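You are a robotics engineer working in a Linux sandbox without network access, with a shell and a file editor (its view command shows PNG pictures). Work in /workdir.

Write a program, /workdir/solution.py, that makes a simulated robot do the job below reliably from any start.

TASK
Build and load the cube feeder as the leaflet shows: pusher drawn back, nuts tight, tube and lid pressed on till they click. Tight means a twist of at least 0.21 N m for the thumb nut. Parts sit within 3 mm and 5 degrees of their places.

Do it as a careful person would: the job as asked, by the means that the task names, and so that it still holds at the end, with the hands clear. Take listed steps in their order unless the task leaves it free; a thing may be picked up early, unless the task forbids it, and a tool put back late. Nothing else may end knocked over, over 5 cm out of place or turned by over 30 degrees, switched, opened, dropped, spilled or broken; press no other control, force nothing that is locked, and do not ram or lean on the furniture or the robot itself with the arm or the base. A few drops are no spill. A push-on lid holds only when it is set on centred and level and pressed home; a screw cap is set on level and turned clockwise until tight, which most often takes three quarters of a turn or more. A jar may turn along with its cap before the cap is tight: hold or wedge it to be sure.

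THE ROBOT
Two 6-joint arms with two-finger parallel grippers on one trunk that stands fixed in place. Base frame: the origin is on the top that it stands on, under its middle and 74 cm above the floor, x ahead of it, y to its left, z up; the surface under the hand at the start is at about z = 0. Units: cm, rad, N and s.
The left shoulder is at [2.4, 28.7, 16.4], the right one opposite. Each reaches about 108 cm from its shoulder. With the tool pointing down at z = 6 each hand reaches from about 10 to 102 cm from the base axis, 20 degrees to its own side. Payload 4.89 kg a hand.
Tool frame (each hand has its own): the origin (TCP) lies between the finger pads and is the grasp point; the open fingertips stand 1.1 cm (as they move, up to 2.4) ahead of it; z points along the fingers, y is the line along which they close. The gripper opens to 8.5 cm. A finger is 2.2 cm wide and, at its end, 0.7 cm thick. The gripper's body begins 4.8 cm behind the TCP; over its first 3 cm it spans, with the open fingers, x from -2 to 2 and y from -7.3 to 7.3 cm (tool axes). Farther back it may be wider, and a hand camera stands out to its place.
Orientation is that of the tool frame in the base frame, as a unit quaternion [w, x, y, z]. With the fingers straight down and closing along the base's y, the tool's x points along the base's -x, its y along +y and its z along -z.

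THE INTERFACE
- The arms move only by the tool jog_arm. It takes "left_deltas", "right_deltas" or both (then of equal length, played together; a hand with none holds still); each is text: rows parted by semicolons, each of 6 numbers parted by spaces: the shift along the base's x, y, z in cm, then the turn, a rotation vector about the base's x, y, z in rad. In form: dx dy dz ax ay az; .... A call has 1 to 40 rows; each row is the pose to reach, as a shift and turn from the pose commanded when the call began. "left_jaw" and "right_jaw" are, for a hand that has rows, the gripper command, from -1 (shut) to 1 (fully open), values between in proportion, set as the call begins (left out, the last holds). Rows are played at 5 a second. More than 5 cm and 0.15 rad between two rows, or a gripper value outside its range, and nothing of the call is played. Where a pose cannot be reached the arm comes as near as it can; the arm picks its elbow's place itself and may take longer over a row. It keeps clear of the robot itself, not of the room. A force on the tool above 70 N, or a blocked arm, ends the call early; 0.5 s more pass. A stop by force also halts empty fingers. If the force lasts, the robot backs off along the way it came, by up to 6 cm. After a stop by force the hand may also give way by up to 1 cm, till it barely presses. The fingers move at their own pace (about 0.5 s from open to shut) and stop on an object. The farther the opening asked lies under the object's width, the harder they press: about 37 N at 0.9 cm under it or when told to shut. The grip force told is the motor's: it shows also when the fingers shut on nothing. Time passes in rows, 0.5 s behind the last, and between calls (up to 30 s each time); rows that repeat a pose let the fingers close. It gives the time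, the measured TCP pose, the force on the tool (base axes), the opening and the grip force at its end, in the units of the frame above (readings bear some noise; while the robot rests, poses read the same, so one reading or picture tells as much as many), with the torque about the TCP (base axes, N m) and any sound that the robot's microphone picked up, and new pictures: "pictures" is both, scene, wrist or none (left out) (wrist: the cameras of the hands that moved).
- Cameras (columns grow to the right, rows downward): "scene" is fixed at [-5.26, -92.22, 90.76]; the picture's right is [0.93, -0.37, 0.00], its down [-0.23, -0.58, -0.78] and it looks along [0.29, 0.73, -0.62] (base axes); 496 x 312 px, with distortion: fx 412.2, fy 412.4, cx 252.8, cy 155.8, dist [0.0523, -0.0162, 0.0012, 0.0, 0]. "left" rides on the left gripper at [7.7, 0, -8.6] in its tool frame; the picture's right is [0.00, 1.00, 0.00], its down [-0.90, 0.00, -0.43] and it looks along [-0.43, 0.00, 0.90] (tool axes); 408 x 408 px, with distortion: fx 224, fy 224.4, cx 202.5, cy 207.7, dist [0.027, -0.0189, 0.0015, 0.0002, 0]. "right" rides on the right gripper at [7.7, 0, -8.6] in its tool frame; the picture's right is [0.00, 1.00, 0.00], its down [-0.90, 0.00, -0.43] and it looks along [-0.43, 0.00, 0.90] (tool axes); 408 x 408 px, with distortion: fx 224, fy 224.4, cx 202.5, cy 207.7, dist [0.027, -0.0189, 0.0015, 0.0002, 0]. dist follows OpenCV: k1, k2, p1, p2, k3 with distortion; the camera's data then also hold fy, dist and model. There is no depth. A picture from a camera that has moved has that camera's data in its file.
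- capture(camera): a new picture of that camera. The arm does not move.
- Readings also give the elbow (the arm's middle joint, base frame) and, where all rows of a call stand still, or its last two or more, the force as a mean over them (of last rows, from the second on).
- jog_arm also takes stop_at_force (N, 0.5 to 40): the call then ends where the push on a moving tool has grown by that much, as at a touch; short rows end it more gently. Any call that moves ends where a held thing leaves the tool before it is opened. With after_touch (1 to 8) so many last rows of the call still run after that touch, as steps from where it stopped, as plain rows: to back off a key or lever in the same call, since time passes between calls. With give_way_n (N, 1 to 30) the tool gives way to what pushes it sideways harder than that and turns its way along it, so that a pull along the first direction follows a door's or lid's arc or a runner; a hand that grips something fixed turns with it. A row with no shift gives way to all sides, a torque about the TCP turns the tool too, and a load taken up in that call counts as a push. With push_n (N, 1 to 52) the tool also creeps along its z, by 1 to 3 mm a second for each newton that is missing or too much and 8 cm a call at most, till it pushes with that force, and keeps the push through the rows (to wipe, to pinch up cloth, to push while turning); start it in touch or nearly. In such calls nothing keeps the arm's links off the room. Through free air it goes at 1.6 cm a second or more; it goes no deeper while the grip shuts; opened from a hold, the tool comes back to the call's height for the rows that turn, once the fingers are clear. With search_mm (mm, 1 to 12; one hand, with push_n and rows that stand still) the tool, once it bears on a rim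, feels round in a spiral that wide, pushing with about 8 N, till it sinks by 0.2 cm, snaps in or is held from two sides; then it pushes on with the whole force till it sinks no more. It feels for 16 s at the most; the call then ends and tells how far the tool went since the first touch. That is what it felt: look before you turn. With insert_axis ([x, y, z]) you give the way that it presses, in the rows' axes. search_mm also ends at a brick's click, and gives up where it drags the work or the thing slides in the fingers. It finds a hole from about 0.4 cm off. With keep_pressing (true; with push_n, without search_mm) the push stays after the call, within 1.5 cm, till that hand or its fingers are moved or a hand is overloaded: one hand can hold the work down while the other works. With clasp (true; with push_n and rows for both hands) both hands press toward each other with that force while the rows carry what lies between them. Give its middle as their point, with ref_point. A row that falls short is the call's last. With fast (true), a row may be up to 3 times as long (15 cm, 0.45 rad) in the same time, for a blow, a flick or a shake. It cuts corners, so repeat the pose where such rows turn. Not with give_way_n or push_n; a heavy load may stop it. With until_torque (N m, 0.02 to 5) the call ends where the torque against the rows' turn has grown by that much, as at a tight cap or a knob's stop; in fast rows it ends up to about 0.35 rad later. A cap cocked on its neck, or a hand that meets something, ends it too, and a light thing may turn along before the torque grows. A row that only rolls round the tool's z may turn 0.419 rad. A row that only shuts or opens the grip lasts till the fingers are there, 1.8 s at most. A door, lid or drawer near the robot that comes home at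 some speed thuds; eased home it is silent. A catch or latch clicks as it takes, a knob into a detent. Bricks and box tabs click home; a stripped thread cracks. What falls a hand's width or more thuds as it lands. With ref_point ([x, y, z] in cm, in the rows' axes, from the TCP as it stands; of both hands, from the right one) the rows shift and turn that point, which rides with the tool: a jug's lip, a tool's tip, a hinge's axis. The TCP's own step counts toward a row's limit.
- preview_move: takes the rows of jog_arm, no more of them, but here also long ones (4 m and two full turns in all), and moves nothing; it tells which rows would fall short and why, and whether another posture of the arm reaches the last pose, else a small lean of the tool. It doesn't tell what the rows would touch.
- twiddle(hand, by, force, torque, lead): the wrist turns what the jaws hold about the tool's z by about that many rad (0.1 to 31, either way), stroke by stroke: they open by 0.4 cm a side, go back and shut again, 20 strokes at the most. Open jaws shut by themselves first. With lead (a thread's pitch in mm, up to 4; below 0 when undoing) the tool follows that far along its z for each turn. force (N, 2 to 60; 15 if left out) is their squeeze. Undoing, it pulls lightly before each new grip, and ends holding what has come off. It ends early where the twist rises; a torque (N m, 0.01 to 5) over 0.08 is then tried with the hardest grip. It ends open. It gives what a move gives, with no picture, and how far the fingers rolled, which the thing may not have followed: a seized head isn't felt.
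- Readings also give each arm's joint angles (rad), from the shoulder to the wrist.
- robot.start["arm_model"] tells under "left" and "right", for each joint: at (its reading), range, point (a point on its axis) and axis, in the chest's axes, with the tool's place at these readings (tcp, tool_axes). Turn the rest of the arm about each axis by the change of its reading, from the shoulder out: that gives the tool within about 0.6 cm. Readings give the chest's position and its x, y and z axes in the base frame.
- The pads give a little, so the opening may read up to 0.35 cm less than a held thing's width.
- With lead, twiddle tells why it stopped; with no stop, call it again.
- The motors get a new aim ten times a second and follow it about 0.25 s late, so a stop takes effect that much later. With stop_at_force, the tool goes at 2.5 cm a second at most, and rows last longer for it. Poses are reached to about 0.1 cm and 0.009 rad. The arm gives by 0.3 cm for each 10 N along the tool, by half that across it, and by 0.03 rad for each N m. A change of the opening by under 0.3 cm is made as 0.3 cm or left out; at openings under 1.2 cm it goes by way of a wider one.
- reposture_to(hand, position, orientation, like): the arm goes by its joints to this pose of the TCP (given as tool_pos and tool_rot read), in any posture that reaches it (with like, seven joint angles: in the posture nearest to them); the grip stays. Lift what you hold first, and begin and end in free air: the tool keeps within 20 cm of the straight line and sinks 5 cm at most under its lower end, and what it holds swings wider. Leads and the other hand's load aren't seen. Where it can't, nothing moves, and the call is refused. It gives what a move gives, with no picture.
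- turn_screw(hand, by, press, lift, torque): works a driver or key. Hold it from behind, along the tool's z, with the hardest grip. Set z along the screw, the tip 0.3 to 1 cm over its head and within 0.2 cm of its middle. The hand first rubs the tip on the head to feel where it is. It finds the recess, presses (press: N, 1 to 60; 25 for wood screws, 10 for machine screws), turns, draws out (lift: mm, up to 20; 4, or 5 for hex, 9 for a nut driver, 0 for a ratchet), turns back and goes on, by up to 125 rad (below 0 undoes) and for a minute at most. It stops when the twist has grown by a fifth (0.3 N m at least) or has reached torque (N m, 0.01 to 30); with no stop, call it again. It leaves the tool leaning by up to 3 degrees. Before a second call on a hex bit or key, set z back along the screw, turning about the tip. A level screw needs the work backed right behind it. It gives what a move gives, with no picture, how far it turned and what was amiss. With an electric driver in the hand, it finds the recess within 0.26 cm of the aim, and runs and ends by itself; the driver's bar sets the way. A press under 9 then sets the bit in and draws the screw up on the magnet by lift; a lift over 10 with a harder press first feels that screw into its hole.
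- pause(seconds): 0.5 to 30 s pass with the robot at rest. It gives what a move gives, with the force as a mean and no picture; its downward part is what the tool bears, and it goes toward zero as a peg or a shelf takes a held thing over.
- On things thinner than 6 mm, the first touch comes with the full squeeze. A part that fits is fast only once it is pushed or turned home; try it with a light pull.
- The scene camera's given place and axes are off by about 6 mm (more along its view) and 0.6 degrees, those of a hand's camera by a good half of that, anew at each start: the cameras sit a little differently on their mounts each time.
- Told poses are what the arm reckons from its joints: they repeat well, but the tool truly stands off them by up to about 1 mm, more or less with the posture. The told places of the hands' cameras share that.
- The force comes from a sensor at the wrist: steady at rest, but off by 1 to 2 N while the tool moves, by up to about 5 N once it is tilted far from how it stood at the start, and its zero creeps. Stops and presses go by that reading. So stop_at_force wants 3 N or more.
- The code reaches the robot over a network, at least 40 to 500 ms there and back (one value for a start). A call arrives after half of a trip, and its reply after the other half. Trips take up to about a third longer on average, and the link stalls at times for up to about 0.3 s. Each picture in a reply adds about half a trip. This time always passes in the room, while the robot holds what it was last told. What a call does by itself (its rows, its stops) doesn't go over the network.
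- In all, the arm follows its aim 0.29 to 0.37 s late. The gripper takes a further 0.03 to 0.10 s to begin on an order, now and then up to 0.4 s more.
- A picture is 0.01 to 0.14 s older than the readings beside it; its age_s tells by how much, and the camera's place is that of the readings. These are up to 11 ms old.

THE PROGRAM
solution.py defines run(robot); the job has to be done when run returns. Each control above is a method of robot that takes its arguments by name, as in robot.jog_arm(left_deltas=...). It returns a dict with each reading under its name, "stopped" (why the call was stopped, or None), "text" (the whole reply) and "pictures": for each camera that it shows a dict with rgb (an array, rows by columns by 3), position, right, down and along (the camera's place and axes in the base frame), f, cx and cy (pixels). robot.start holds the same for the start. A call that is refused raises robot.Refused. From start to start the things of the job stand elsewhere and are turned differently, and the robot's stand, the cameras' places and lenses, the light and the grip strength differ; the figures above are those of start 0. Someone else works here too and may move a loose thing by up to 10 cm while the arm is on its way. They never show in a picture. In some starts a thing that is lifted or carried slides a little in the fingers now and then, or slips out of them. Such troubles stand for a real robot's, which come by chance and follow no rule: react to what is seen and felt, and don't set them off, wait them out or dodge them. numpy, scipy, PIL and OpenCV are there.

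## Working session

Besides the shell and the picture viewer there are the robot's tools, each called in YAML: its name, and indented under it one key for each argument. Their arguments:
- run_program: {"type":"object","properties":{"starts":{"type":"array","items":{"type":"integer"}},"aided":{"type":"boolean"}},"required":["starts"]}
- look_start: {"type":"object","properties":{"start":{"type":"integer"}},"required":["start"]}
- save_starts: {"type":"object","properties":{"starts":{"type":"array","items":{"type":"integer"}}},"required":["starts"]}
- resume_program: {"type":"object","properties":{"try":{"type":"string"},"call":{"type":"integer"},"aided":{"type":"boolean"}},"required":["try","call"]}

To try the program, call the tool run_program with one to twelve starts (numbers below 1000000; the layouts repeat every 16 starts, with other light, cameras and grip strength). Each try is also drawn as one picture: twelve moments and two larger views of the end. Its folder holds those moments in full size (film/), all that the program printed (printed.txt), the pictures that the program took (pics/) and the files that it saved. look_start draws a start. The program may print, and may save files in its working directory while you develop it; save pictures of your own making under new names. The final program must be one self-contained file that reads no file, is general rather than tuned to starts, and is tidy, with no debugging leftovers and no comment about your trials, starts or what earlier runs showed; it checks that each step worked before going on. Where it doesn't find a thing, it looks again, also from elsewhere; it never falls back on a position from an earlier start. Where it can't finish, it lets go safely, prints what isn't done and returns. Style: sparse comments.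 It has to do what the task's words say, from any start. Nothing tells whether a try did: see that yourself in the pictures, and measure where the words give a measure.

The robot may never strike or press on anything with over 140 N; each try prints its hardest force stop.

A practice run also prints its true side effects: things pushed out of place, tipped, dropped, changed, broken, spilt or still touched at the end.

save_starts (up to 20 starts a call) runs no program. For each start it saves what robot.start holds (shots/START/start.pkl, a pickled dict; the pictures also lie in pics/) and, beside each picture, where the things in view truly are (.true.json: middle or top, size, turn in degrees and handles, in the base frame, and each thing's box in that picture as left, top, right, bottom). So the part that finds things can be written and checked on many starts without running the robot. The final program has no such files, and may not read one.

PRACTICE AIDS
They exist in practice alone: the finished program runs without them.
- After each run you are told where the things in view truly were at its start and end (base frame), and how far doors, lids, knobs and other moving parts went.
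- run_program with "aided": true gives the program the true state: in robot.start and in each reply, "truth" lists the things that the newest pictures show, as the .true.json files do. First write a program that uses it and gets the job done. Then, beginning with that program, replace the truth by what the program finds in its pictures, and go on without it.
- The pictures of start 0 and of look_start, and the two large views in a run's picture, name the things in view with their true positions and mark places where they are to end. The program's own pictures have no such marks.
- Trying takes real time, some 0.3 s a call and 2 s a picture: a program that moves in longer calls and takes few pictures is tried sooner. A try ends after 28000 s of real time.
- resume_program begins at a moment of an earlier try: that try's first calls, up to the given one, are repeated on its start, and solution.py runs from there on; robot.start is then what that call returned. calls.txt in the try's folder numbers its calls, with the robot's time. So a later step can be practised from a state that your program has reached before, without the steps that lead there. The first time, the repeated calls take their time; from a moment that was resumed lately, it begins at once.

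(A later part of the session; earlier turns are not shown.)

```bash
cd /workdir/dev && ls && wc -l p*.py && cat p4_task.py | sed -n 1,420p
```

```text
D.pkl
base.py
bench_dark.py
colstat.py
cubes.pkl
dbg.py
dims.py
e.py
e1.py
e2.py
e3.py
e4.py
e5.py
ed.py
final.py
final_a.py
final_b.py
final_c.py
final_d.py
fit_base.py
fit_fing.py
fit_parts.py
geo.py
hands.py
lib.py
mc.py
mk.sh
mont.py
new.txt
nodbg.py
off.py
old.txt
p1_geometry.py
p2_b.py
p2_old.txt
p2_vision.py
p3_bak.py
p3_motion.py
p4_b.py
p4_bak.py
p4_task.py
seen.pkl
sheet.py
show.py
sv.py
t1.py
t10.py
t11.py
t12.py
t13.py
t14.py
t15.py
t16.py
t17.py
t18.py
t19.py
t2.py
t3.py
t4.py
t5.py
t6.py
t7.py
t8.py
t9.py
tb.py
tblack.py
tc.py
tcal.py
tcube.py
tcv.py
tfun.py
th.py
thand.py
tl.py
tlid.py
tred.py
truth.py
tsurvey.py
tt.py
v1.py
x1.py
x2.py
x3.py
x4.py
x5.py
x6.py
x7.py
x8.py
x9.py
   318 p1_geometry.py
   562 p2_b.py
   579 p2_vision.py
   392 p3_bak.py
   393 p3_motion.py
  1002 p4_b.py
   926 p4_bak.py
  1022 p4_task.py
  5194 total


# ---------------------------------------------------------------- the job

ORDER = ("pusher", "bridge", "first nut", "second nut", "tube", "red cube", "yellow cube", "green cube", "lid")
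PUSHER_BACK, PUSHER_ENTRY, PUSHER_GAP = -3.9, 0.55, 0.36
LID_DEPTH, OUTLET_X = 0.8, 5.35
CUBE_SHIFT, CUBE_PLAY, CUBE_TURN = 0.25, 0.19, np.radians(4.2)
MOST_FAILURES = 14
NUT_WIDTH, RUN_DOWN, NUT_TWIST, LEAST_TWIST = 2.9, 25.0, 0.31, 0.26
CLOSE_UPS = ((-1, 4.5, 15), (-8, -4.5, 15))
OUTLET_VIEWS = ((16, 18), (15, 20), (15, 21), (14, 20))
FEEDER_LEVELS = BOARD_TOP + np.array([FLOOR, 2.3, BLOCK_TOP, SOCKET_TOP, DECK + TUBE_HEIGHT])
PLATE_SPOTS = [(x, y, FLOOR + 1) for x in (-7, -4, 6.5) for y in (-4, 4)] + [(5.2, 0, FLOOR + 1)]
LEVEL = (1, 1, 0.001, 1e-4, 1e-4, 0.2)


def note(*words):
    print(*words)


class Hands:
    """Moves the arms about without touching anything."""

    def __init__(self, robot):
        readings = dict(robot.start)
        self.arms = {side: Arm(robot, side, readings) for side in ("left", "right")}
        self.bench = Bench()
        self.parts = self.bench.parts
        self.busy = self.upset = None

    @staticmethod
    def outline(arm, first, last=None):
        """Points on the hand while it goes from one width to another, or on it and a load that may slide."""
        if arm.part is not None:
            load = apply(arm.grip, arm.part.shape.hull)
            return np.vstack([hand_points(round(arm.width, 1)), load, load + arm.overlap * UP])
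        last = first if last is None else last
        widths = np.linspace(first, last, 1 + int(np.ceil(abs(last - first) / 2.9 - 0.1)))
        return np.unique(np.vstack([hand_points(round(width, 1)) for width in widths]), axis=0)

    def route(self, arm, start, goal, roll, width):
        """Poses from start to goal that climb over whatever lies between. A load is carried low."""
        points = self.outline(arm, arm.width, width)
        far = norm(goal[:2, 3] - start[:2, 3]) > 4 or norm(turn_between(start, goal)) > 0.3
        floor = 0 if not far else 2.0 if arm.part else 7.5
        level = placed(goal, (*goal[:2, 3], start[2, 3]))
        poses = [start] + arm.line(start, level, roll, 3.0)
        ends = np.array([start[2, 3], goal[2, 3]])
        lows = np.full(len(poses), ends.min()) if arm.part else np.linspace(*ends, len(poses))
        heights = []
        for T, z in zip(poses, lows):
            z = max(z, floor - (points @ T[2, :3]).min())
            while z < 40 and self.bench.room(placed(T, (*T[:2, 3], z)), points, arm.part)[1] < 0.5 + 0.7 * far:
                z += 0.7
            heights.append(z)
        heights[0], heights[-1] = max(heights[0], ends[0]), max(heights[-1], ends[1])
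        apart = np.abs(np.subtract.outer(range(len(poses)), range(len(poses))))
        heights = (np.array(heights) - 3.0 * np.maximum(apart - 1, 0)).max(1)
        poses = [placed(T, (*T[:2, 3], z)) for T, z in zip(poses, heights)]
        up = arm.line(start, poses[0]) if heights[0] > ends[0] + 0.1 else []
        down = poses[-1:] + arm.line(poses[-1], goal, stride=2.5) if heights[-1] > ends[1] + 0.1 else []
        return up + poses[0 if up else 1:] + down

    def travel(self, arm, goal, width=None):
        q = arm.solve(goal, 0, 0.05)
        if q is None:
            raise Trouble(f"the {arm.side} arm cannot reach {goal[:3, 3].round(1)}")
        start, roll = arm.tool, arm.roll_sign * (q[-1] - arm.joints[-1])
        path = self.route(arm, start, goal, roll, width)
        if any(arm.solve(T, -0.5, 0.03) is None for T in path[1:-1:2]):
            path = self.detour(arm, goal, width) or path
        sweep = self.outline(arm, arm.width, width)
        while width is not None and len(path) > 1 and self.bench.room(arm.tool, sweep)[1] < 0.1:
            arm.follow([path.pop(0)])  # the fingers keep still till they have room
        arm.follow(path + [goal], width)
        if norm(arm.tool[:3, 3] - goal[:3, 3]) > 0.3 or norm(turn_between(arm.tool, goal)) > 0.02:
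            arm.move(goal)
        if norm(arm.tool[:3, 3] - goal[:3, 3]) > 0.5 or norm(turn_between(arm.tool, goal)) > 0.04:
            arm.missed.append(goal)
            raise Trouble(f"the {arm.side} arm fell short of {goal[:3, 3].round(1)}")

    def detour(self, arm, goal, width):
        """A way round, farther out from the arm's foot, with the turning done out there."""
        points = self.outline(arm, arm.width, width)
        for distance in (8, 15):
            stops = [arm.tool, arm.tool, goal, goal]
            for k in (1, 2):
                out = stops[k][:2, 3] - arm.points[0][:2]
                push = np.clip(25 + distance - norm(out), 0, distance)
                stops[k] = shifted(stops[k], (*(out / norm(out) * push), 2))
                while stops[k][2, 3] < 40 and min(self.bench.room(stops[k], points, arm.part)) < 1.5:
                    stops[k] = shifted(stops[k], UP)
            angles = [arm.joints] + [arm.solve(T, 0, 0.05) for T in stops[1:]]
            if all(q is not None for q in angles):
                path = sum((self.route(arm, A, B, arm.roll_sign * (b[-1] - a[-1]), width)
                            for A, B, a, b in zip(stops, stops[1:], angles, angles[1:])), [])
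                if all(arm.solve(T, -0.5, 0.03) is not None for T in path[1:-1:2]):
                    note("detour", distance)
                    return path
        note("no detour")
        return None

    def take_turn(self, arm):
        """Gets the other arm out of the way."""
        if self.busy is not arm:
            other = next(other for other in self.arms.values() if other is not arm)
            self.travel(other, other.rest)
            self.busy = arm

    def leaning(self, arm, point, lean):
        """A turn that leans the hand's top away from the arm's foot."""
        out = np.r_[point[:2] - arm.points[0][:2], 0]
        return pose(turn=lean * np.cross(UP, out / norm(out)))

    def view_poses(self, arm, point, offsets, yaw):
        """Tool poses that put the camera at these offsets from a point, turned as near to yaw as can be reached."""
        points = self.outline(arm, 0, FULL_OPEN)
        for rise, lean, turn in itertools.product((0, 4, 9), (0, 0.3, 0.55), (0, 0.6, -0.6, 1.3, -1.3, 2.1, -2.1, PI)):
            R = self.leaning(arm, point, lean) @ rot_z(yaw + turn)
            poses = [placed(R @ DOWN, point + apply(R, offset + rise * UP) - apply(R @ DOWN, CAMERA[:3, 3]))
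                     for offset in offsets]
            if all(min(self.bench.room(T, points, arm.part)) > 1.0 and arm.solve(T) is not None for T in poses):
                return poses
        raise Trouble(f"the {arm.side} camera cannot get a view of {point.round(1)}")

    def look_at(self, arm, point, offsets, yaw=0.0):
        self.take_turn(arm)
        views = []
        for T in self.view_poses(arm, np.asarray(point, float), np.array(offsets, float), yaw):
            self.travel(arm, T, None if arm.part else FULL_OPEN)
            views.append(arm.look())
            views[-1].mark_plate(self.bench.assembly())
        return views

    def arms_near(self, point, bias=0.0):
        sides = ("left", "right") if point[1] > self.bench.base[1, 3] / 2 + bias else ("right", "left")
        return [self.arms[side] for side in sides]


class Finder(Hands):
    """Keeps track of where things are."""

    def survey(self, x=36.0, height=42.0):
        R, views = rot_y(0.21) @ DOWN, []
        for side, ys in (("left", (24, 4)), ("right", (-36, -16))):
            arm = self.arms[side]
            if arm.tool[2, 3] < 29:
                self.travel(arm, placed(DOWN, (max(arm.tool[0, 3], 38), arm.tool[1, 3], 31)))
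            self.take_turn(arm)
            for y in ys:
                self.travel(arm, placed(R, (x, y, height) - apply(R, CAMERA[:3, 3])), FULL_OPEN)
                views.append(arm.look())
        return views

    def sight_base(self, views):
        fits = []
        for T in base_guesses(views):
            near = sorted(views, key=lambda v: norm(v.camera[:2, 3] - T[:2, 3]))[:1]
            blockers = [(shape, T @ inv(self.bench.base) @ place) for shape, place in self.bench.assembly()[1:]]
            T = align(BASE, T, near, (5, 4, 3, 2, 1.5), (3, 3, 0.3, 0.01, 0.01, 1), blockers=blockers)
            fits.append((support(BASE, T, near, blockers=blockers), T))
        score, T = max(fits, key=lambda f: f[0], default=(0, None))
        note("base seen", [round(f[0], 2) for f in fits])
        if score < 0.5:
            raise Trouble("the feeder base is not in view")
        self.move_base(placed(T, (*T[:2, 3], BOARD_TOP)))

    def move_base(self, T):
        for part in self.parts.values():
            if part.fitted:
                part.pose = T @ inv(self.bench.base) @ part.pose
        self.bench.base = T

    def track_base(self, views, held=(), spread=FLAT):
        """Updates the base's pose; tells whether it is still about where it was."""
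        blockers = self.bench.assembly()[1:] + list(held)
        T = align(BASE, self.bench.base, views, (6, 4, 3, 2, 1.5, 1.2), spread, blockers=blockers)
        score = support(BASE, T, views, blockers=blockers)
        note("base", round(score, 2), (T[:3, 3] - self.bench.base[:3, 3]).round(3), round(np.degrees(wrap(yaw_of(T) - yaw_of(self.bench.base))), 2))
        if score > 0.5:
            self.move_base(T)
        return score > 0.5

    def check_base(self, arm, views, strict=False):
        if not self.track_base(views):
            self.find_base(arm)
            if strict:
                raise Trouble("the feeder base is not where it was")

    def find_base(self, arm):
        views = self.look_at(arm, self.bench.base[:3, 3], [(-2, 0, 32)])
        self.sight_base(views)
        views = self.look_at(arm, self.bench.base[:3, 3], [(-1, 4, 28), (-8, -4, 28)])
        if not self.track_base(views, spread=(3, 3, 0.02, 0.01, 0.01, 1)):
            raise Trouble("the feeder base cannot be made out")

    def calibrate_arm(self, arm):
        middle = apply(self.bench.base, (0, 0, 3))
        views = self.look_at(arm, middle, [(-1, 0, 24)])
        for yaw, offset in ((0.0, (-10, 0, 15)), (1.5, (-7, 0, 16)), (-1.5, (-7, 0, 16)), (-2.4, (-4, 0, 17))):
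            views += self.look_at(arm, middle, [offset], arm.sign * yaw)
        T = calibrate(arm.eye, BASE, self.bench.base, views, 0.02)
        scores = [support(BASE, T, [view]) for view in views]
        note("calibrated", arm.side, np.round(scores, 2), arm.eye.mount[:3, 3].round(3),
             np.degrees(turn_between(np.eye(4), arm.eye.mount)).round(2), round(arm.eye.zoom, 4),
             T[:3, 3].round(2), np.degrees(turn_between(np.eye(4), T)).round(2))
        if min(scores) < 0.5:
            arm.eye.mount, arm.eye.zoom = np.eye(4), 1.0
            raise Trouble("the views of the base do not agree")
        arm.calibrated = True
        self.move_base(T)

    def take_stock(self):
        bench = self.bench
        views = self.survey()
        bench.board = find_board(views)
        bench.leaflet = None if bench.board is None else find_leaflet(views, bench.board)
        if bench.leaflet is None:
            raise Trouble("the board or the leaflet is not in view")
        self.sight_base(views)
        for side in ("right", "left"):
            if not self.arms[side].calibrated:
                self.calibrate_arm(self.arms[side])
        bench.board = align(BOARD, bench.board, views, (4, 3, 2, 1.5), FLAT)
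        note("board", bench.board[:2, 3].round(2), np.degrees(yaw_of(bench.board)).round(1), "leaflet", bench.leaflet[:2, 3].round(1))
        for part in self.parts.values():
            part.pose = None
        for part in self.parts.values():
            self.sight(part, views, 0.55)
        bench.note_clutter(views)

    def blockers_for(self, part, on_feeder=None):
        """What may hide the part or pass for it; for a part that lies on the feeder, only the latter."""
        if self.bench.on_feeder(part.middle) if on_feeder is None else on_feeder:
            return [(p.shape, p.pose) for p in self.parts.values()
                    if p is not part and p.pose is not None and p.colour == part.colour]
        return [(shape, T) for shape, T in self.bench.things(part)
                if shape is not LEAFLET and (shape is not BASE or part.colour == "dark")]

    def loose_parts(self):
        return [p for p in self.parts.values() if not p.fitted and all(p is not arm.part for arm in self.arms.values())]

    def sight(self, part, views, least, near=None, on_feeder=False):
        """Takes the best match wherever the part's colour shows in the work area, if it is good enough."""
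        bench, shown = self.bench, self.blockers_for(part, on_feeder)
        top = max(apply(T, shape.corners)[:, 2].max() for shape, T in bench.assembly())
        levels = [z for z in FEEDER_LEVELS if z < top + 0.5] if on_feeder else [BOARD_TOP]
        spots = [(view, uv, view.point_at(uv, z + part.shape.centre[2]), z)
                 for view in views for uv in blobs(view, part, shown) for z in levels]
        if on_feeder and part.colour == "dark":
            spots += [(view, view.project(point)[0], point, levels[0])
                      for view in views for point in apply(bench.base, PLATE_SPOTS) if view.sees(point)[0]]
        spots.sort(key=lambda s: norm(s[2] - s[0].camera[:3, 3]))
        done, found = [], []
        for view, uv, point, z in spots:
            summit = view.point_at(uv, 2 * part.shape.middle[2])
            wanted = bench.on_feeder(point) if on_feeder else bench.in_work_area(summit)
            too_far = near is not None and norm((point - near)[:2]) > 18
            if not wanted or too_far or any(norm(point - p) < 1.2 for p in done):
                continue
            done.append(point)
            others = sorted((v for v in views if v is not view and v.sees(point)[0]),
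                            key=lambda v: norm(v.camera[:3, 3] - point))
            floor = z if on_feeder else bench.level_at(point)
            for finalists in (3, 9):
                score, T = recognise(part, [view] + others[:1], uv, floor, bench.bed_gap, shown, finalists)
                if not 0.4 < score < 0.75:
                    break
            middle, gaps = apply(T, part.shape.middle), bench.part_gap(apply(T, part.shape.hull), part)
            doubts = sum(norm(middle - p) < 2 for p in part.false_alarms) + bench.cluttered(middle)
            if bench.in_work_area(middle) and np.percentile(gaps, 12) > -0.15:
                found.append((score - 0.1 * doubts, T))
                if found[-1][0] > 0.8:
                    break
        found.sort(key=lambda f: -f[0])
        note("sighted", part.name, on_feeder, [(round(float(s), 2), apply(T, part.shape.middle).round(1).tolist(), round(np.degrees(tilt_of(T)))) for s, T in found[:2]])
        if found and found[0][0] > least:
            part.pose = found[0][1]
            return True
        return False

    def search(self, part):
        """Looks round where the part was last seen, then on the feeder and over the bench from several heights."""
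        if part.last_seen is not None:
            spot = np.r_[part.last_seen[:2], BOARD_TOP]
            if self.sight(part, self.look_at(self.arms_near(spot)[0], spot, [(-2, 5, 30), (-6, -5, 30)]), 0.62, spot):
                return
        for turn, (x, height, least) in enumerate(((36, 42, 0.58), (28, 38, 0.5), (42, 46, 0.42))):
            if part.last_seen is not None or turn == 2:
                spot = apply(self.bench.base, (0, 0, 4))
                views = self.look_at(self.arms_near(spot)[0], spot, [(-1, 4, 23), (-5, -4, 23)], (0, 1.3, -1.3)[turn])
                if self.sight(part, views, least + 0.1, on_feeder=True):
                    return
            if self.sight(part, self.survey(x, height), least):
                return
        raise Trouble(f"the {part.name} is nowhere to be seen")

    def lose(self, part, where=None):
        part.last_seen = part.middle if where is None else where
        part.pose, part.fitted, part.fast, part.sought = None, False, False, False

    def doubt(self, part):
        part.false_alarms.append(part.middle)
        self.lose(part)

    def review(self, views):
        """Makes sure that the loose parts in these views are still where they were."""
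        for part in self.loose_parts():
            if part.pose is not None:
                share = coverage(part, part.pose, views, self.blockers_for(part), unseen=1.0)
                if share < 0.4 and support(part.shape, part.pose, views) < 0.6:
                    note("doubtful", part.name, round(share, 2))
                    if not self.sight(part, views, 0.62, part.middle) and share < 0.15:
                        self.lose(part)

    def round_up(self, wanted):
        """Looks for the wanted part, and once for any other that is lost, lest the hand run into it."""
        if wanted.pose is None:
            self.search(wanted)
        for part in self.loose_parts():
            if part.pose is None and not part.sought:
                part.sought = True
                with contextlib.suppress(Trouble):
                    self.search(part)

    def overlook(self, arm, part):
        """Looks over the way from the part to the base."""
        views = self.look_at(arm, (2 * part.middle + self.bench.base[:3, 3]) / 3, [(-5, 0, 32)])
        if views[0].sees(apply(self.bench.base, BASE.hull)).mean() > 0.6:
            self.check_base(arm, views)
        self.review(views)

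    def examine(self, arm, part):
        """Measures a loose part from close by."""
        middle, heights = part.middle, apply(part.pose, part.shape.corners)[:, 2]
        views = self.look_at(arm, (*middle[:2], heights.max()), CLOSE_UPS, (0, 0, 1.3, -1.3)[part.failures % 4])
        blockers = self.blockers_for(part)
        uv = views[0].project(apply(part.pose, part.shape.centre))[0]
        floor = max(self.bench.level_at(middle), heights.min() - 0.3)
        score, T = recognise(part, views, uv, floor, self.bench.bed_gap, blockers, 10, part.pose)
        note("examined", part.name, arm.side, round(score, 2), apply(T, part.shape.middle).round(2), np.degrees([yaw_of(T), tilt_of(T)]).round(1))
        if score < 0.6:
            self.doubt(part)
            raise Trouble(f"the {part.name} is not where it was")
        part.pose = self.steadied(part, T, views, blockers)
        self.bench.claim(part)
        return views

    def steadied(self, part, T, views, blockers=()):
        """A part that is nearly level lies quite level, and as high as what it lies on."""
        if tilt_of(T) > 0.07:
            return T
        level = self.bench.level_at(T[:3, 3])
        grounded = abs(T[2, 3] - level) < 0.25
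        T = placed(rot_z(yaw_of(T)), (*T[:2, 3], level if grounded else T[2, 3]))
        spread = (3, 3, 0.006 if grounded else 0.3, 1e-4, 1e-4, 1)
        return align(part.shape, T, views, (2, 1.5, 1.2), spread, blockers=blockers)

    def track(self, part, views, held=()):
        """Refines where a fitted part stands, at its known height; tells whether it seems to be there."""
        blockers = self.bench.assembly(part) + list(held)
        T = align(part.shape, part.pose, views, (3, 2, 1.5, 1.2), LEVEL, blockers=blockers)
        score = support(part.shape, T, views, blockers=blockers)
        note("tracked", part.name, round(score, 2), (T[:3, 3] - part.pose[:3, 3]).round(2), round(np.degrees(wrap(yaw_of(T) - yaw_of(part.pose))), 1))
        if score > 0.45 and norm(T[:3, 3] - part.pose[:3, 3]) < 0.25:
            part.pose = T
        return score > 0.4


class Handler(Finder):
    """Picks parts up and sets them down."""

    def grasp_room(self, part, grasp, T):
        """How freely the open hand comes down to this grasp on the part lying at T; below 0 if it does not."""
        points, tool = hand_points(grasp.opening), T @ grasp.tool
        drop = reach_of(grasp.width) - reach_of(grasp.opening)
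        least = 1.0
        for z in (drop, -1.5, -3.5):
            ground, things = self.bench.room(tool @ pose((0, 0, z)), points, part)
            least = min(least, 3 * (ground - 0.12), things - 0.2)
            if least < 0:
                break
        return least

    @staticmethod
    def reachable(arm, tool):
        return all(arm.solve(tool @ pose((0, 0, z))) is not None for z in (0, -4))

    def pick(self, arm, part, grasp, views):
        """Checks from just above that the part is still there, and grips it."""
        self.travel(arm, part.pose @ grasp.tool @ pose((0, 0, -3.5)), grasp.opening)
        view = arm.look()
        T = align(part.shape, part.pose, [view], (4, 3, 2), (1, 1, 0.01, 0.01, 0.01, 0.3), held=True)
        there, moved = support(part.shape, T, [view], held=True), norm(apply(T, part.shape.middle) - part.middle)
        note("above", part.name, round(there, 2), (T[:3, 3] - part.pose[:3, 3]).round(2), "lean", round(np.degrees(lean_of(arm.tool))), "depth", grasp.depth, "w", grasp.width)
        if there < 0.4 or moved > 0.35:
            raise Trouble(f"the {part.name} has moved")
        blockers = self.blockers_for(part)
        T = align(part.shape, part.pose, views + [view], (2, 1.5, 1.2), blockers=blockers)
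        part.pose = self.steadied(part, T, views + [view], blockers)
        goal = part.pose @ grasp.tool
        if arm.feel(goal, 6, 0.5) and norm(arm.tool[:3, 3] - goal[:3, 3]) > 0.3:
            raise Trouble(f"the fingers met something beside the {part.name}")
        arm.settle(goal, tolerance=0.07)
        arm.set_width(grasp.width + 0.25)
        arm.set_width(0)
        note("gripped", part.name, arm.width, arm.reading("finger_force"), arm.force)
        if not grasp.width - 0.45 < arm.width < grasp.width + 0.3:
            arm.set_width(max(grasp.opening, arm.width + 0.8))
            raise Trouble(f"the fingers did not close on the {part.name}")
        arm.part, arm.grasp, arm.grip = part, grasp, self.centred(inv(arm.tool) @ part.pose, grasp)
        part.pose = None

    @staticmethod
    def centred(grip, grasp):
        """The pads square and centre the part; only its place between them is kept."""
        error = grip @ grasp.tool
        return pose((error[0, 3], 0, error[2, 3]), (0, turn_between(np.eye(4), error)[1], 0)) @ inv(grasp.tool)
```

```bash
cd /workdir/dev && sed -n 420,740p p4_task.py
```

```text
    @staticmethod
    def lift(arm):
        arm.move(shifted(arm.tool, 2.5 * UP), stride=1.0)

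    @staticmethod
    def check_grip(arm, view):
        """Measures how the part sits between the fingers; it must still be straight and well held."""
        score, grip = measure_grip(view, arm.part, arm.grip)
        if score > 0.42:
            arm.grip = grip
        swing = tilt_of(arm.grip @ arm.grasp.tool) / (0.16 if arm.part.shape is PUSHER else 0.07)
        off_centre = arm.part.shape in (TUBE, LID, NUT) and abs(apply(arm.grip, arm.part.shape.middle)[0]) > 0.4
        if score <= 0.42 or arm.overlap < 0.3 or swing > 1 or off_centre:
            raise Trouble(f"the {arm.part.name} has slid in the fingers")

    def release(self, arm):
        arm.part = None
        arm.set_width(arm.grasp.opening)
        arm.back_off(4)

    def free_spots(self, arm, part, near):
        """Empty places on the board that are easy to reach, best first."""
        bench = self.bench
        grid = apply(bench.board, list(itertools.product(np.arange(-19, 19.1), np.arange(-34, 34.1), [BOARD_TOP])))
        gaps = np.minimum(bench.gap(grid + 0.6 * UP, part), bench.gap(grid + 3 * UP, part))
        taken = [*grid[gaps < 0.5], *bench.bad_spots]
        need = norm(np.ptp(part.shape.corners, axis=0)[:2]) / 2 if part.shape is not TUBE else 3.5
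        scored = []
        for point, clearance in zip(grid, cKDTree(taken).query(grid)[0]):
            inside = -bench.off_board(point) - need
            if clearance > need + 0.3 and inside > 0 and norm(point[:2] - arm.points[0][:2]) > 31:
                scored.append((min(clearance - need, inside + 2, 4.5) - 0.12 * norm(point - near), point))
        spots = []
        for _, point in sorted(scored, key=lambda s: -s[0]):
            if all(norm(point - other) > 5 for other in spots):
                spots.append(point)
        return spots[:5]

    def landings(self, arm, part, grasp, R, spots, tool):
        """Poses on the free spots, lying as R, to which this grasp can bring the part."""
        yaws = sorted(spins(12), key=lambda S: norm(turn_between(tool, S @ R @ grasp.tool)))
        for spot, S in itertools.product(spots, yaws):
            T = rest_at(part.shape, S @ R, spot, BOARD_TOP)
            if self.grasp_room(part, grasp, T) > 0 and self.reachable(arm, T @ grasp.tool):
                yield T

    def transfers(self, arm, part, T, stage, patience):
        """Grasps that take the part lying at T, each with a rest in which it can lay it down, best first."""
        options = []
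        for cost, grasp, R in lay_downs(part, stage):
            lean = lean_of(T @ grasp.tool)
            if lean < MOST_LEAN and self.bench.headroom(T @ grasp.tool, hand_points(grasp.opening)) > 0.12:
                options.append((cost + lean ** 2, grasp, R))
        roomy = (o[1:] for o in sorted(options, key=lambda o: o[0]) if self.grasp_room(part, o[1], T) > 0)
        return (o for o in itertools.islice(roomy, patience) if self.reachable(arm, T @ o[0].tool))

    def moving_plan(self, arm, part):
        """A grasp, and a place where it leaves the part upright, or lying so that it can be stood up from there."""
        spots = self.free_spots(arm, part, part.middle)
        for stage in range(1 if part.shape is CUBE else 3):
            tries = collections.Counter()
            for grasp, R in self.transfers(arm, part, part.pose, stage, 80):
                tries[id(R)] += 1
                if tries[id(R)] <= 3 and tries.total() < 30:
                    for T in itertools.islice(self.landings(arm, part, grasp, R, spots, part.pose @ grasp.tool), 12):
                        if stage == 0 or any(self.transfers(arm, part, T, stage - 1, 10)):
                            return grasp, T
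        return None

    def relocate(self, arm, part, views):
        plan = self.moving_plan(arm, part)
        if plan:
            self.pick(arm, part, plan[0], views)
            self.lift(arm)
            self.set_down(arm, plan[1])
        return bool(plan)

    def set_down(self, arm, T):
        self.travel(arm, shifted(T @ inv(arm.grip), (arm.overlap + 0.8) * UP))
        score, grip = measure_grip(arm.look(), arm.part, arm.grip)
        if score > 0.55 and norm(turn_between(arm.grip, grip)) > 0.1 and arm.solve(T @ inv(grip)) is not None:
            if self.bench.headroom(T @ inv(grip), hand_points(arm.grasp.opening)) > 0.1:
                arm.grip = grip
                arm.move(shifted(T @ inv(grip), 1.5 * UP))
        goal = T @ inv(arm.grip)
        arm.feel(shifted(goal, -0.6 * UP), 3.5, 0.25)
        note("set down", arm.part.name, (arm.tool[:3, 3] - goal[:3, 3]).round(2))
        if arm.tool[2, 3] > goal[2, 3] + 0.7:
            self.bench.bad_spots.append(apply(T, arm.part.shape.middle))
        arm.part.pose = T
        self.release(arm)

    def drags(self, part):
        """Arms, poses with the shut fingertips on the part's top, and shifts that bring it into the open."""
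        bench, hull, points = self.bench, apply(part.pose, part.shape.hull), hand_points(0)
        top = np.r_[hull[hull[:, 2] > hull[:, 2].max() - 0.3, :2].mean(0), hull[:, 2].max()]
        ways = [3 * way for way in round_axes(16)
                if all(bench.gap(hull + s * way + 0.3 * UP, part).min() > -0.15 for s in (0.7, 1.5, 3))]
        ways.sort(key=lambda way: -bench.gap(hull + way + 1.5 * UP, part).mean())
        for lean, way, heading, roll in itertools.product((0, 0.3, 0.6, 0.85), ways[:4], spins(12), spins(4)):
            R = heading @ rot_y(lean) @ DOWN @ roll
            tips = apply(R, points)
            tool = placed(R, top + 0.1 * way - tips[tips[:, 2] < tips[:, 2].min() + 0.05].mean(0))
            poses = (shifted(tool, -0.2 * UP), shifted(tool, way - 0.2 * UP), shifted(tool, 2 * UP))
            if all(min(bench.room(T, points, part)) > 0.15 for T in poses):
                for arm in self.arms_near(top):
                    if all(self.reachable(arm, T) for T in poses):
                        yield arm, tool, way

    def dislodge(self, part):
        """Drags a part that no grasp fits away from what is in the way."""
        for arm, tool, way in itertools.islice(self.drags(part), 1):
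            self.take_turn(arm)
            self.travel(arm, shifted(tool, 2 * UP), 0)
            if arm.feel(shifted(tool, -0.6 * UP), 3, 0.25):
                arm.press(3.5, 0.6)
                arm.jog(arm.line(arm.tool, shifted(arm.tool, way), stride=0.3), push_n=3.5)
            note("dragged", part.name, way.round(1), (arm.tool[:3, 3] - tool[:3, 3]).round(2), arm.force, round(np.degrees(lean_of(tool))))
            self.lift(arm)

    def put_aside(self, arm):
        part = arm.part
        R = arm.tool @ arm.grip
        R = placed(R if tilt_of(R) > 0.5 else rot_z(yaw_of(R)), np.zeros(3))
        T = next(self.landings(arm, part, arm.grasp, R, self.free_spots(arm, part, arm.tool[:3, 3]), arm.tool), None)
        if T is None:
            raise Trouble(f"there is no room to put the {part.name} down")
        self.set_down(arm, T)


class Builder(Handler):
    """Puts each part in its place."""

    stroke = 0.0  # how far the pusher has to go forward to square the lowest cube
    nudged = askew = False

    def home_of(self, part):
        chute = self.bench.base @ pose((CHUTE_X, 0, 0))
        if part.shape is PUSHER:
            return self.bench.base @ pose((PUSHER_BACK, 0, FLOOR))
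        if part.shape is BRIDGE:
            return chute @ pose((0, 0, BLOCK_TOP))
        if part.shape is NUT:
            return chute @ pose((0, STUD_Y if part.name == "first nut" else -STUD_Y, DECK))
        if part.shape is TUBE:
            return self.parts["bridge"].pose @ pose((0, 0, DECK - BLOCK_TOP))
        if part.shape is LID:
            return self.parts["tube"].pose @ pose((0, 0, TUBE_HEIGHT - LID_DEPTH))
        return chute @ pose((0, 0, FLOOR + CUBE_SIZE * (ORDER.index(part.name) - ORDER.index("red cube"))))

    def place_of(self, part):
        """Where the hand brings the part, and how far above that it first comes near other parts."""
        if part.shape is PUSHER:
            return self.home_of(part) @ pose((PUSHER_ENTRY, 0, 0)), BLOCK_TOP - FLOOR
        if part.shape is CUBE:
            return self.parts["tube"].pose @ pose((0, 0, TUBE_HEIGHT - 1.3)), 1.3
        entries = {BRIDGE: STUD_TOP - BLOCK_TOP, NUT: STUD_TOP - DECK, TUBE: SOCKET_TOP - DECK, LID: LID_DEPTH}
        return self.home_of(part), entries[part.shape]

    def fitting_plan(self, arm, part):
        """The best grasp that both takes the part where it lies and puts it in its place."""
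        if tilt_of(part.pose) > 0.07:
            return None
        place, options = self.place_of(part)[0], []
        for grasp in fitting_grasps(part):
            tool = part.pose @ grasp.tool
            room = self.grasp_room(part, grasp, part.pose)
            if room > 0:
                options.append((room + 0.6 * grasp.play + 0.15 * np.cos(yaw_of(tool @ DOWN)), grasp, tool))
        for _, grasp, tool in sorted(options, key=lambda o: -o[0]):
            if not self.reachable(arm, tool):
                continue
            ends = []
            for S in (S for S in part.symmetries if S[2, 2] > 0.9):
                end = place @ S @ grasp.tool
                q = arm.solve(end)
                if q is not None and self.bench.gap(apply(shifted(end, UP), HAND_BODY), part).min() > 1:
                    ends.append((arm.roll_sign * q[-1] if part.shape is NUT else abs(yaw_of(end @ DOWN)), S, end))
            if part.shape is NUT and len(ends) < 10:
                return None
            if ends:
                return grasp, min(ends, key=lambda e: e[0])[1]
        return None

    def lies_in_place(self, part):
        """Whether a loose part already stands in its place, though maybe not home."""
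        home = self.home_of(part)
        x, y, z = apply(inv(home), part.middle) - part.shape.middle
        turn = tilt_of(part.pose) if part.shape is NUT else turn_apart(part, part.pose, home)
        return abs(x) < (5 if part.shape is PUSHER else 0.3) and abs(y) < 0.3 and z < 0.9 and turn < 0.1

    def arm_for(self, part):
        arms = self.arms_near(part.middle, -6 if part.shape in (PUSHER, BRIDGE, NUT) else 6)
        for plan in (self.fitting_plan, self.moving_plan):
            for arm in arms:
                if plan(arm, part):
                    return arm
        return arms[0]

    def fetch(self, part):
        """Brings the part to its place, after setting it straight if need be; gives the arm and its goal."""
        self.round_up(part)
        self.overlook(self.arm_for(part), part)
        self.round_up(part)
        for _ in range(5):
            arm = self.arm_for(part)
            views = self.examine(arm, part)
            plan, in_place = self.fitting_plan(arm, part), self.lies_in_place(part)
            if plan:
                self.pick(arm, part, plan[0], views)
                if in_place:
                    return arm, shifted(arm.tool, (self.place_of(part)[0] - arm.tool @ arm.grip)[2, 3] * UP)
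                self.lift(arm)
                return arm, self.line_up(arm, plan[1])
            moved = not in_place and self.relocate(arm, part, views)
            if not moved and self.arm_for(part) is arm and not self.make_room(part):
                break
        if not self.lies_in_place(part):
            self.dislodge(part)
        self.doubt(part)
        raise Trouble(f"the {part.name} lies where it cannot be taken")

    def make_room(self, part):
        """Moves the part's nearest loose neighbour away."""
        others = [p for p in self.loose_parts() if p is not part and p.pose is not None]
        other = min(others, key=lambda p: norm(p.middle - part.middle), default=None)
        if other is None or norm(other.middle - part.middle) > other.shape.radius + part.shape.radius + 3:
            return False
        arm = self.arm_for(other)
        return self.relocate(arm, other, self.examine(arm, other))

    def line_up(self, arm, symmetry):
        """Brings the held part to just above its place, by a picture that shows both."""
        part = arm.part
        for _ in range(2):
            place, entry = self.place_of(part)
            self.travel(arm, shifted(place @ symmetry, (entry + max(arm.overlap + 0.3, 1.3)) * UP) @ inv(arm.grip))
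            view = arm.look()
            self.check_grip(arm, view)
            held = [(part.shape, view.tool @ arm.grip)]
            if self.track_base([view], held):
                break
            self.find_base(arm)
        else:
            raise Trouble("the feeder base is not where it was")
        if part.shape is TUBE:
            self.track(self.parts["bridge"], [view], held)
        elif part.shape in (CUBE, LID) and not self.track(self.parts["tube"], [view], held) and part.failures < 3:
            self.parts["tube"].done = False
            raise Trouble("the tube is not where it was")
        place, entry = self.place_of(part)
        goal = place @ symmetry @ inv(arm.grip)
        arm.settle(shifted(goal, (entry + 0.45) * UP), arm.grip[:3, 3])
        return goal

    def slide_in(self, arm, goal, force, slack):
        """Lowers the held part into its place, feeling for the way in if it catches."""
        arm.feel(shifted(goal, -0.3 * UP), 4, 0.25)
        note("lowered", (arm.tool[:3, 3] - goal[:3, 3]).round(2), arm.force)
        for options in ({}, {"search_mm": 3}):
            if arm.tool[2, 3] > goal[2, 3] + slack:
                arm.press(force, **options)
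                note("pressed", options, (arm.tool[:3, 3] - goal[:3, 3]).round(2), arm.force)
            if arm.tool[2, 3] > goal[2, 3] + slack and arm.force[2] < force / 2:
                arm.feel(placed(arm.tool, (*arm.tool[:2, 3], goal[2, 3] - 0.3)), 4, 0.25)
                note("lowered again", (arm.tool[:3, 3] - goal[:3, 3]).round(2), arm.force)
        if arm.tool[2, 3] > goal[2, 3] + slack or not arm.holding:
            raise Trouble(f"the {arm.part.name} did not go in")

    def seat_pusher(self, arm, goal):
        self.slide_in(arm, goal, 6, 1.0)
        if arm.tool[2, 3] > goal[2, 3] + 0.2:  # it rubs on a wall: let it sink by itself
            arm.set_width(arm.grasp.width + 0.7)
            arm.feel(goal, 4, 0.25)
            arm.set_width(0)
            note("let sink", (arm.tool[:3, 3] - goal[:3, 3]).round(2), arm.force, arm.width)
        arm.move(shifted(arm.tool, 0.07 * UP))
        forward, home = self.bench.base[:3, 0], self.home_of(arm.part)
        if self.stroke:
            ahead = (inv(home) @ arm.tool @ arm.grip)[0, 3]
            arm.feel(shifted(arm.tool, (self.stroke - ahead) * forward), 8, 0.12)
            note("stroke", round(self.stroke, 2), round(ahead, 2), apply(inv(self.bench.base), (arm.tool @ arm.grip)[:3, 3]).round(2), arm.force)
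            self.stroke = 0.0
        for force in (3, 5, 7):
            ahead = (inv(home) @ arm.tool @ arm.grip)[0, 3]
            if ahead > 0.08:
                arm.feel(shifted(arm.tool, -(ahead + 0.3) * forward), force, 0.12)
                note("drawn back", apply(inv(self.bench.base), (arm.tool @ arm.grip)[:3, 3]).round(2), arm.force)

    def seat_bridge(self, arm, goal):
        self.slide_in(arm, goal, 9, 0.3)

    def seat_nut(self, arm, goal):
        self.slide_in(arm, shifted(goal, 0.65 * UP), 5, 0.3)
        arm.roll(arm.roll_left(), push_n=3, until_torque=0.22)
        note("started", (arm.tool[:3, 3] - goal[:3, 3]).round(2), arm.force)

    def clicks(self):
        """How many push fits were heard to take and have not popped since."""
        return sum(arm.clicks for arm in self.arms.values())

    def check_clicks(self):
        """After a pop, the uppermost push fit has to be pressed on again."""
        fast = [part for part in (self.parts["tube"], self.parts["lid"]) if part.fast]
        if fast and self.clicks() < len(fast):
            fast[-1].fitted = fast[-1].fast = fast[-1].done = False

    def snap_in(self, arm, goal):
        self.slide_in(arm, goal, 9, 0.55)
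        for force in (27, 34, 42):
            arm.press(force, 1.6)
            note("pressed home", (arm.tool[:3, 3] - goal[:3, 3]).round(2), arm.force)
            if self.clicks() >= (2 if arm.part.shape is LID else 1):
                arm.part.fast = True
                arm.back_off(0.02 * max(arm.force[2], 0))
                return
        raise Trouble(f"the {arm.part.name} did not click")

    def seat_cube(self, arm, goal):
        if arm.feel(goal, 4, 0.25) and arm.tool[2, 3] > goal[2, 3] + 0.4:
```

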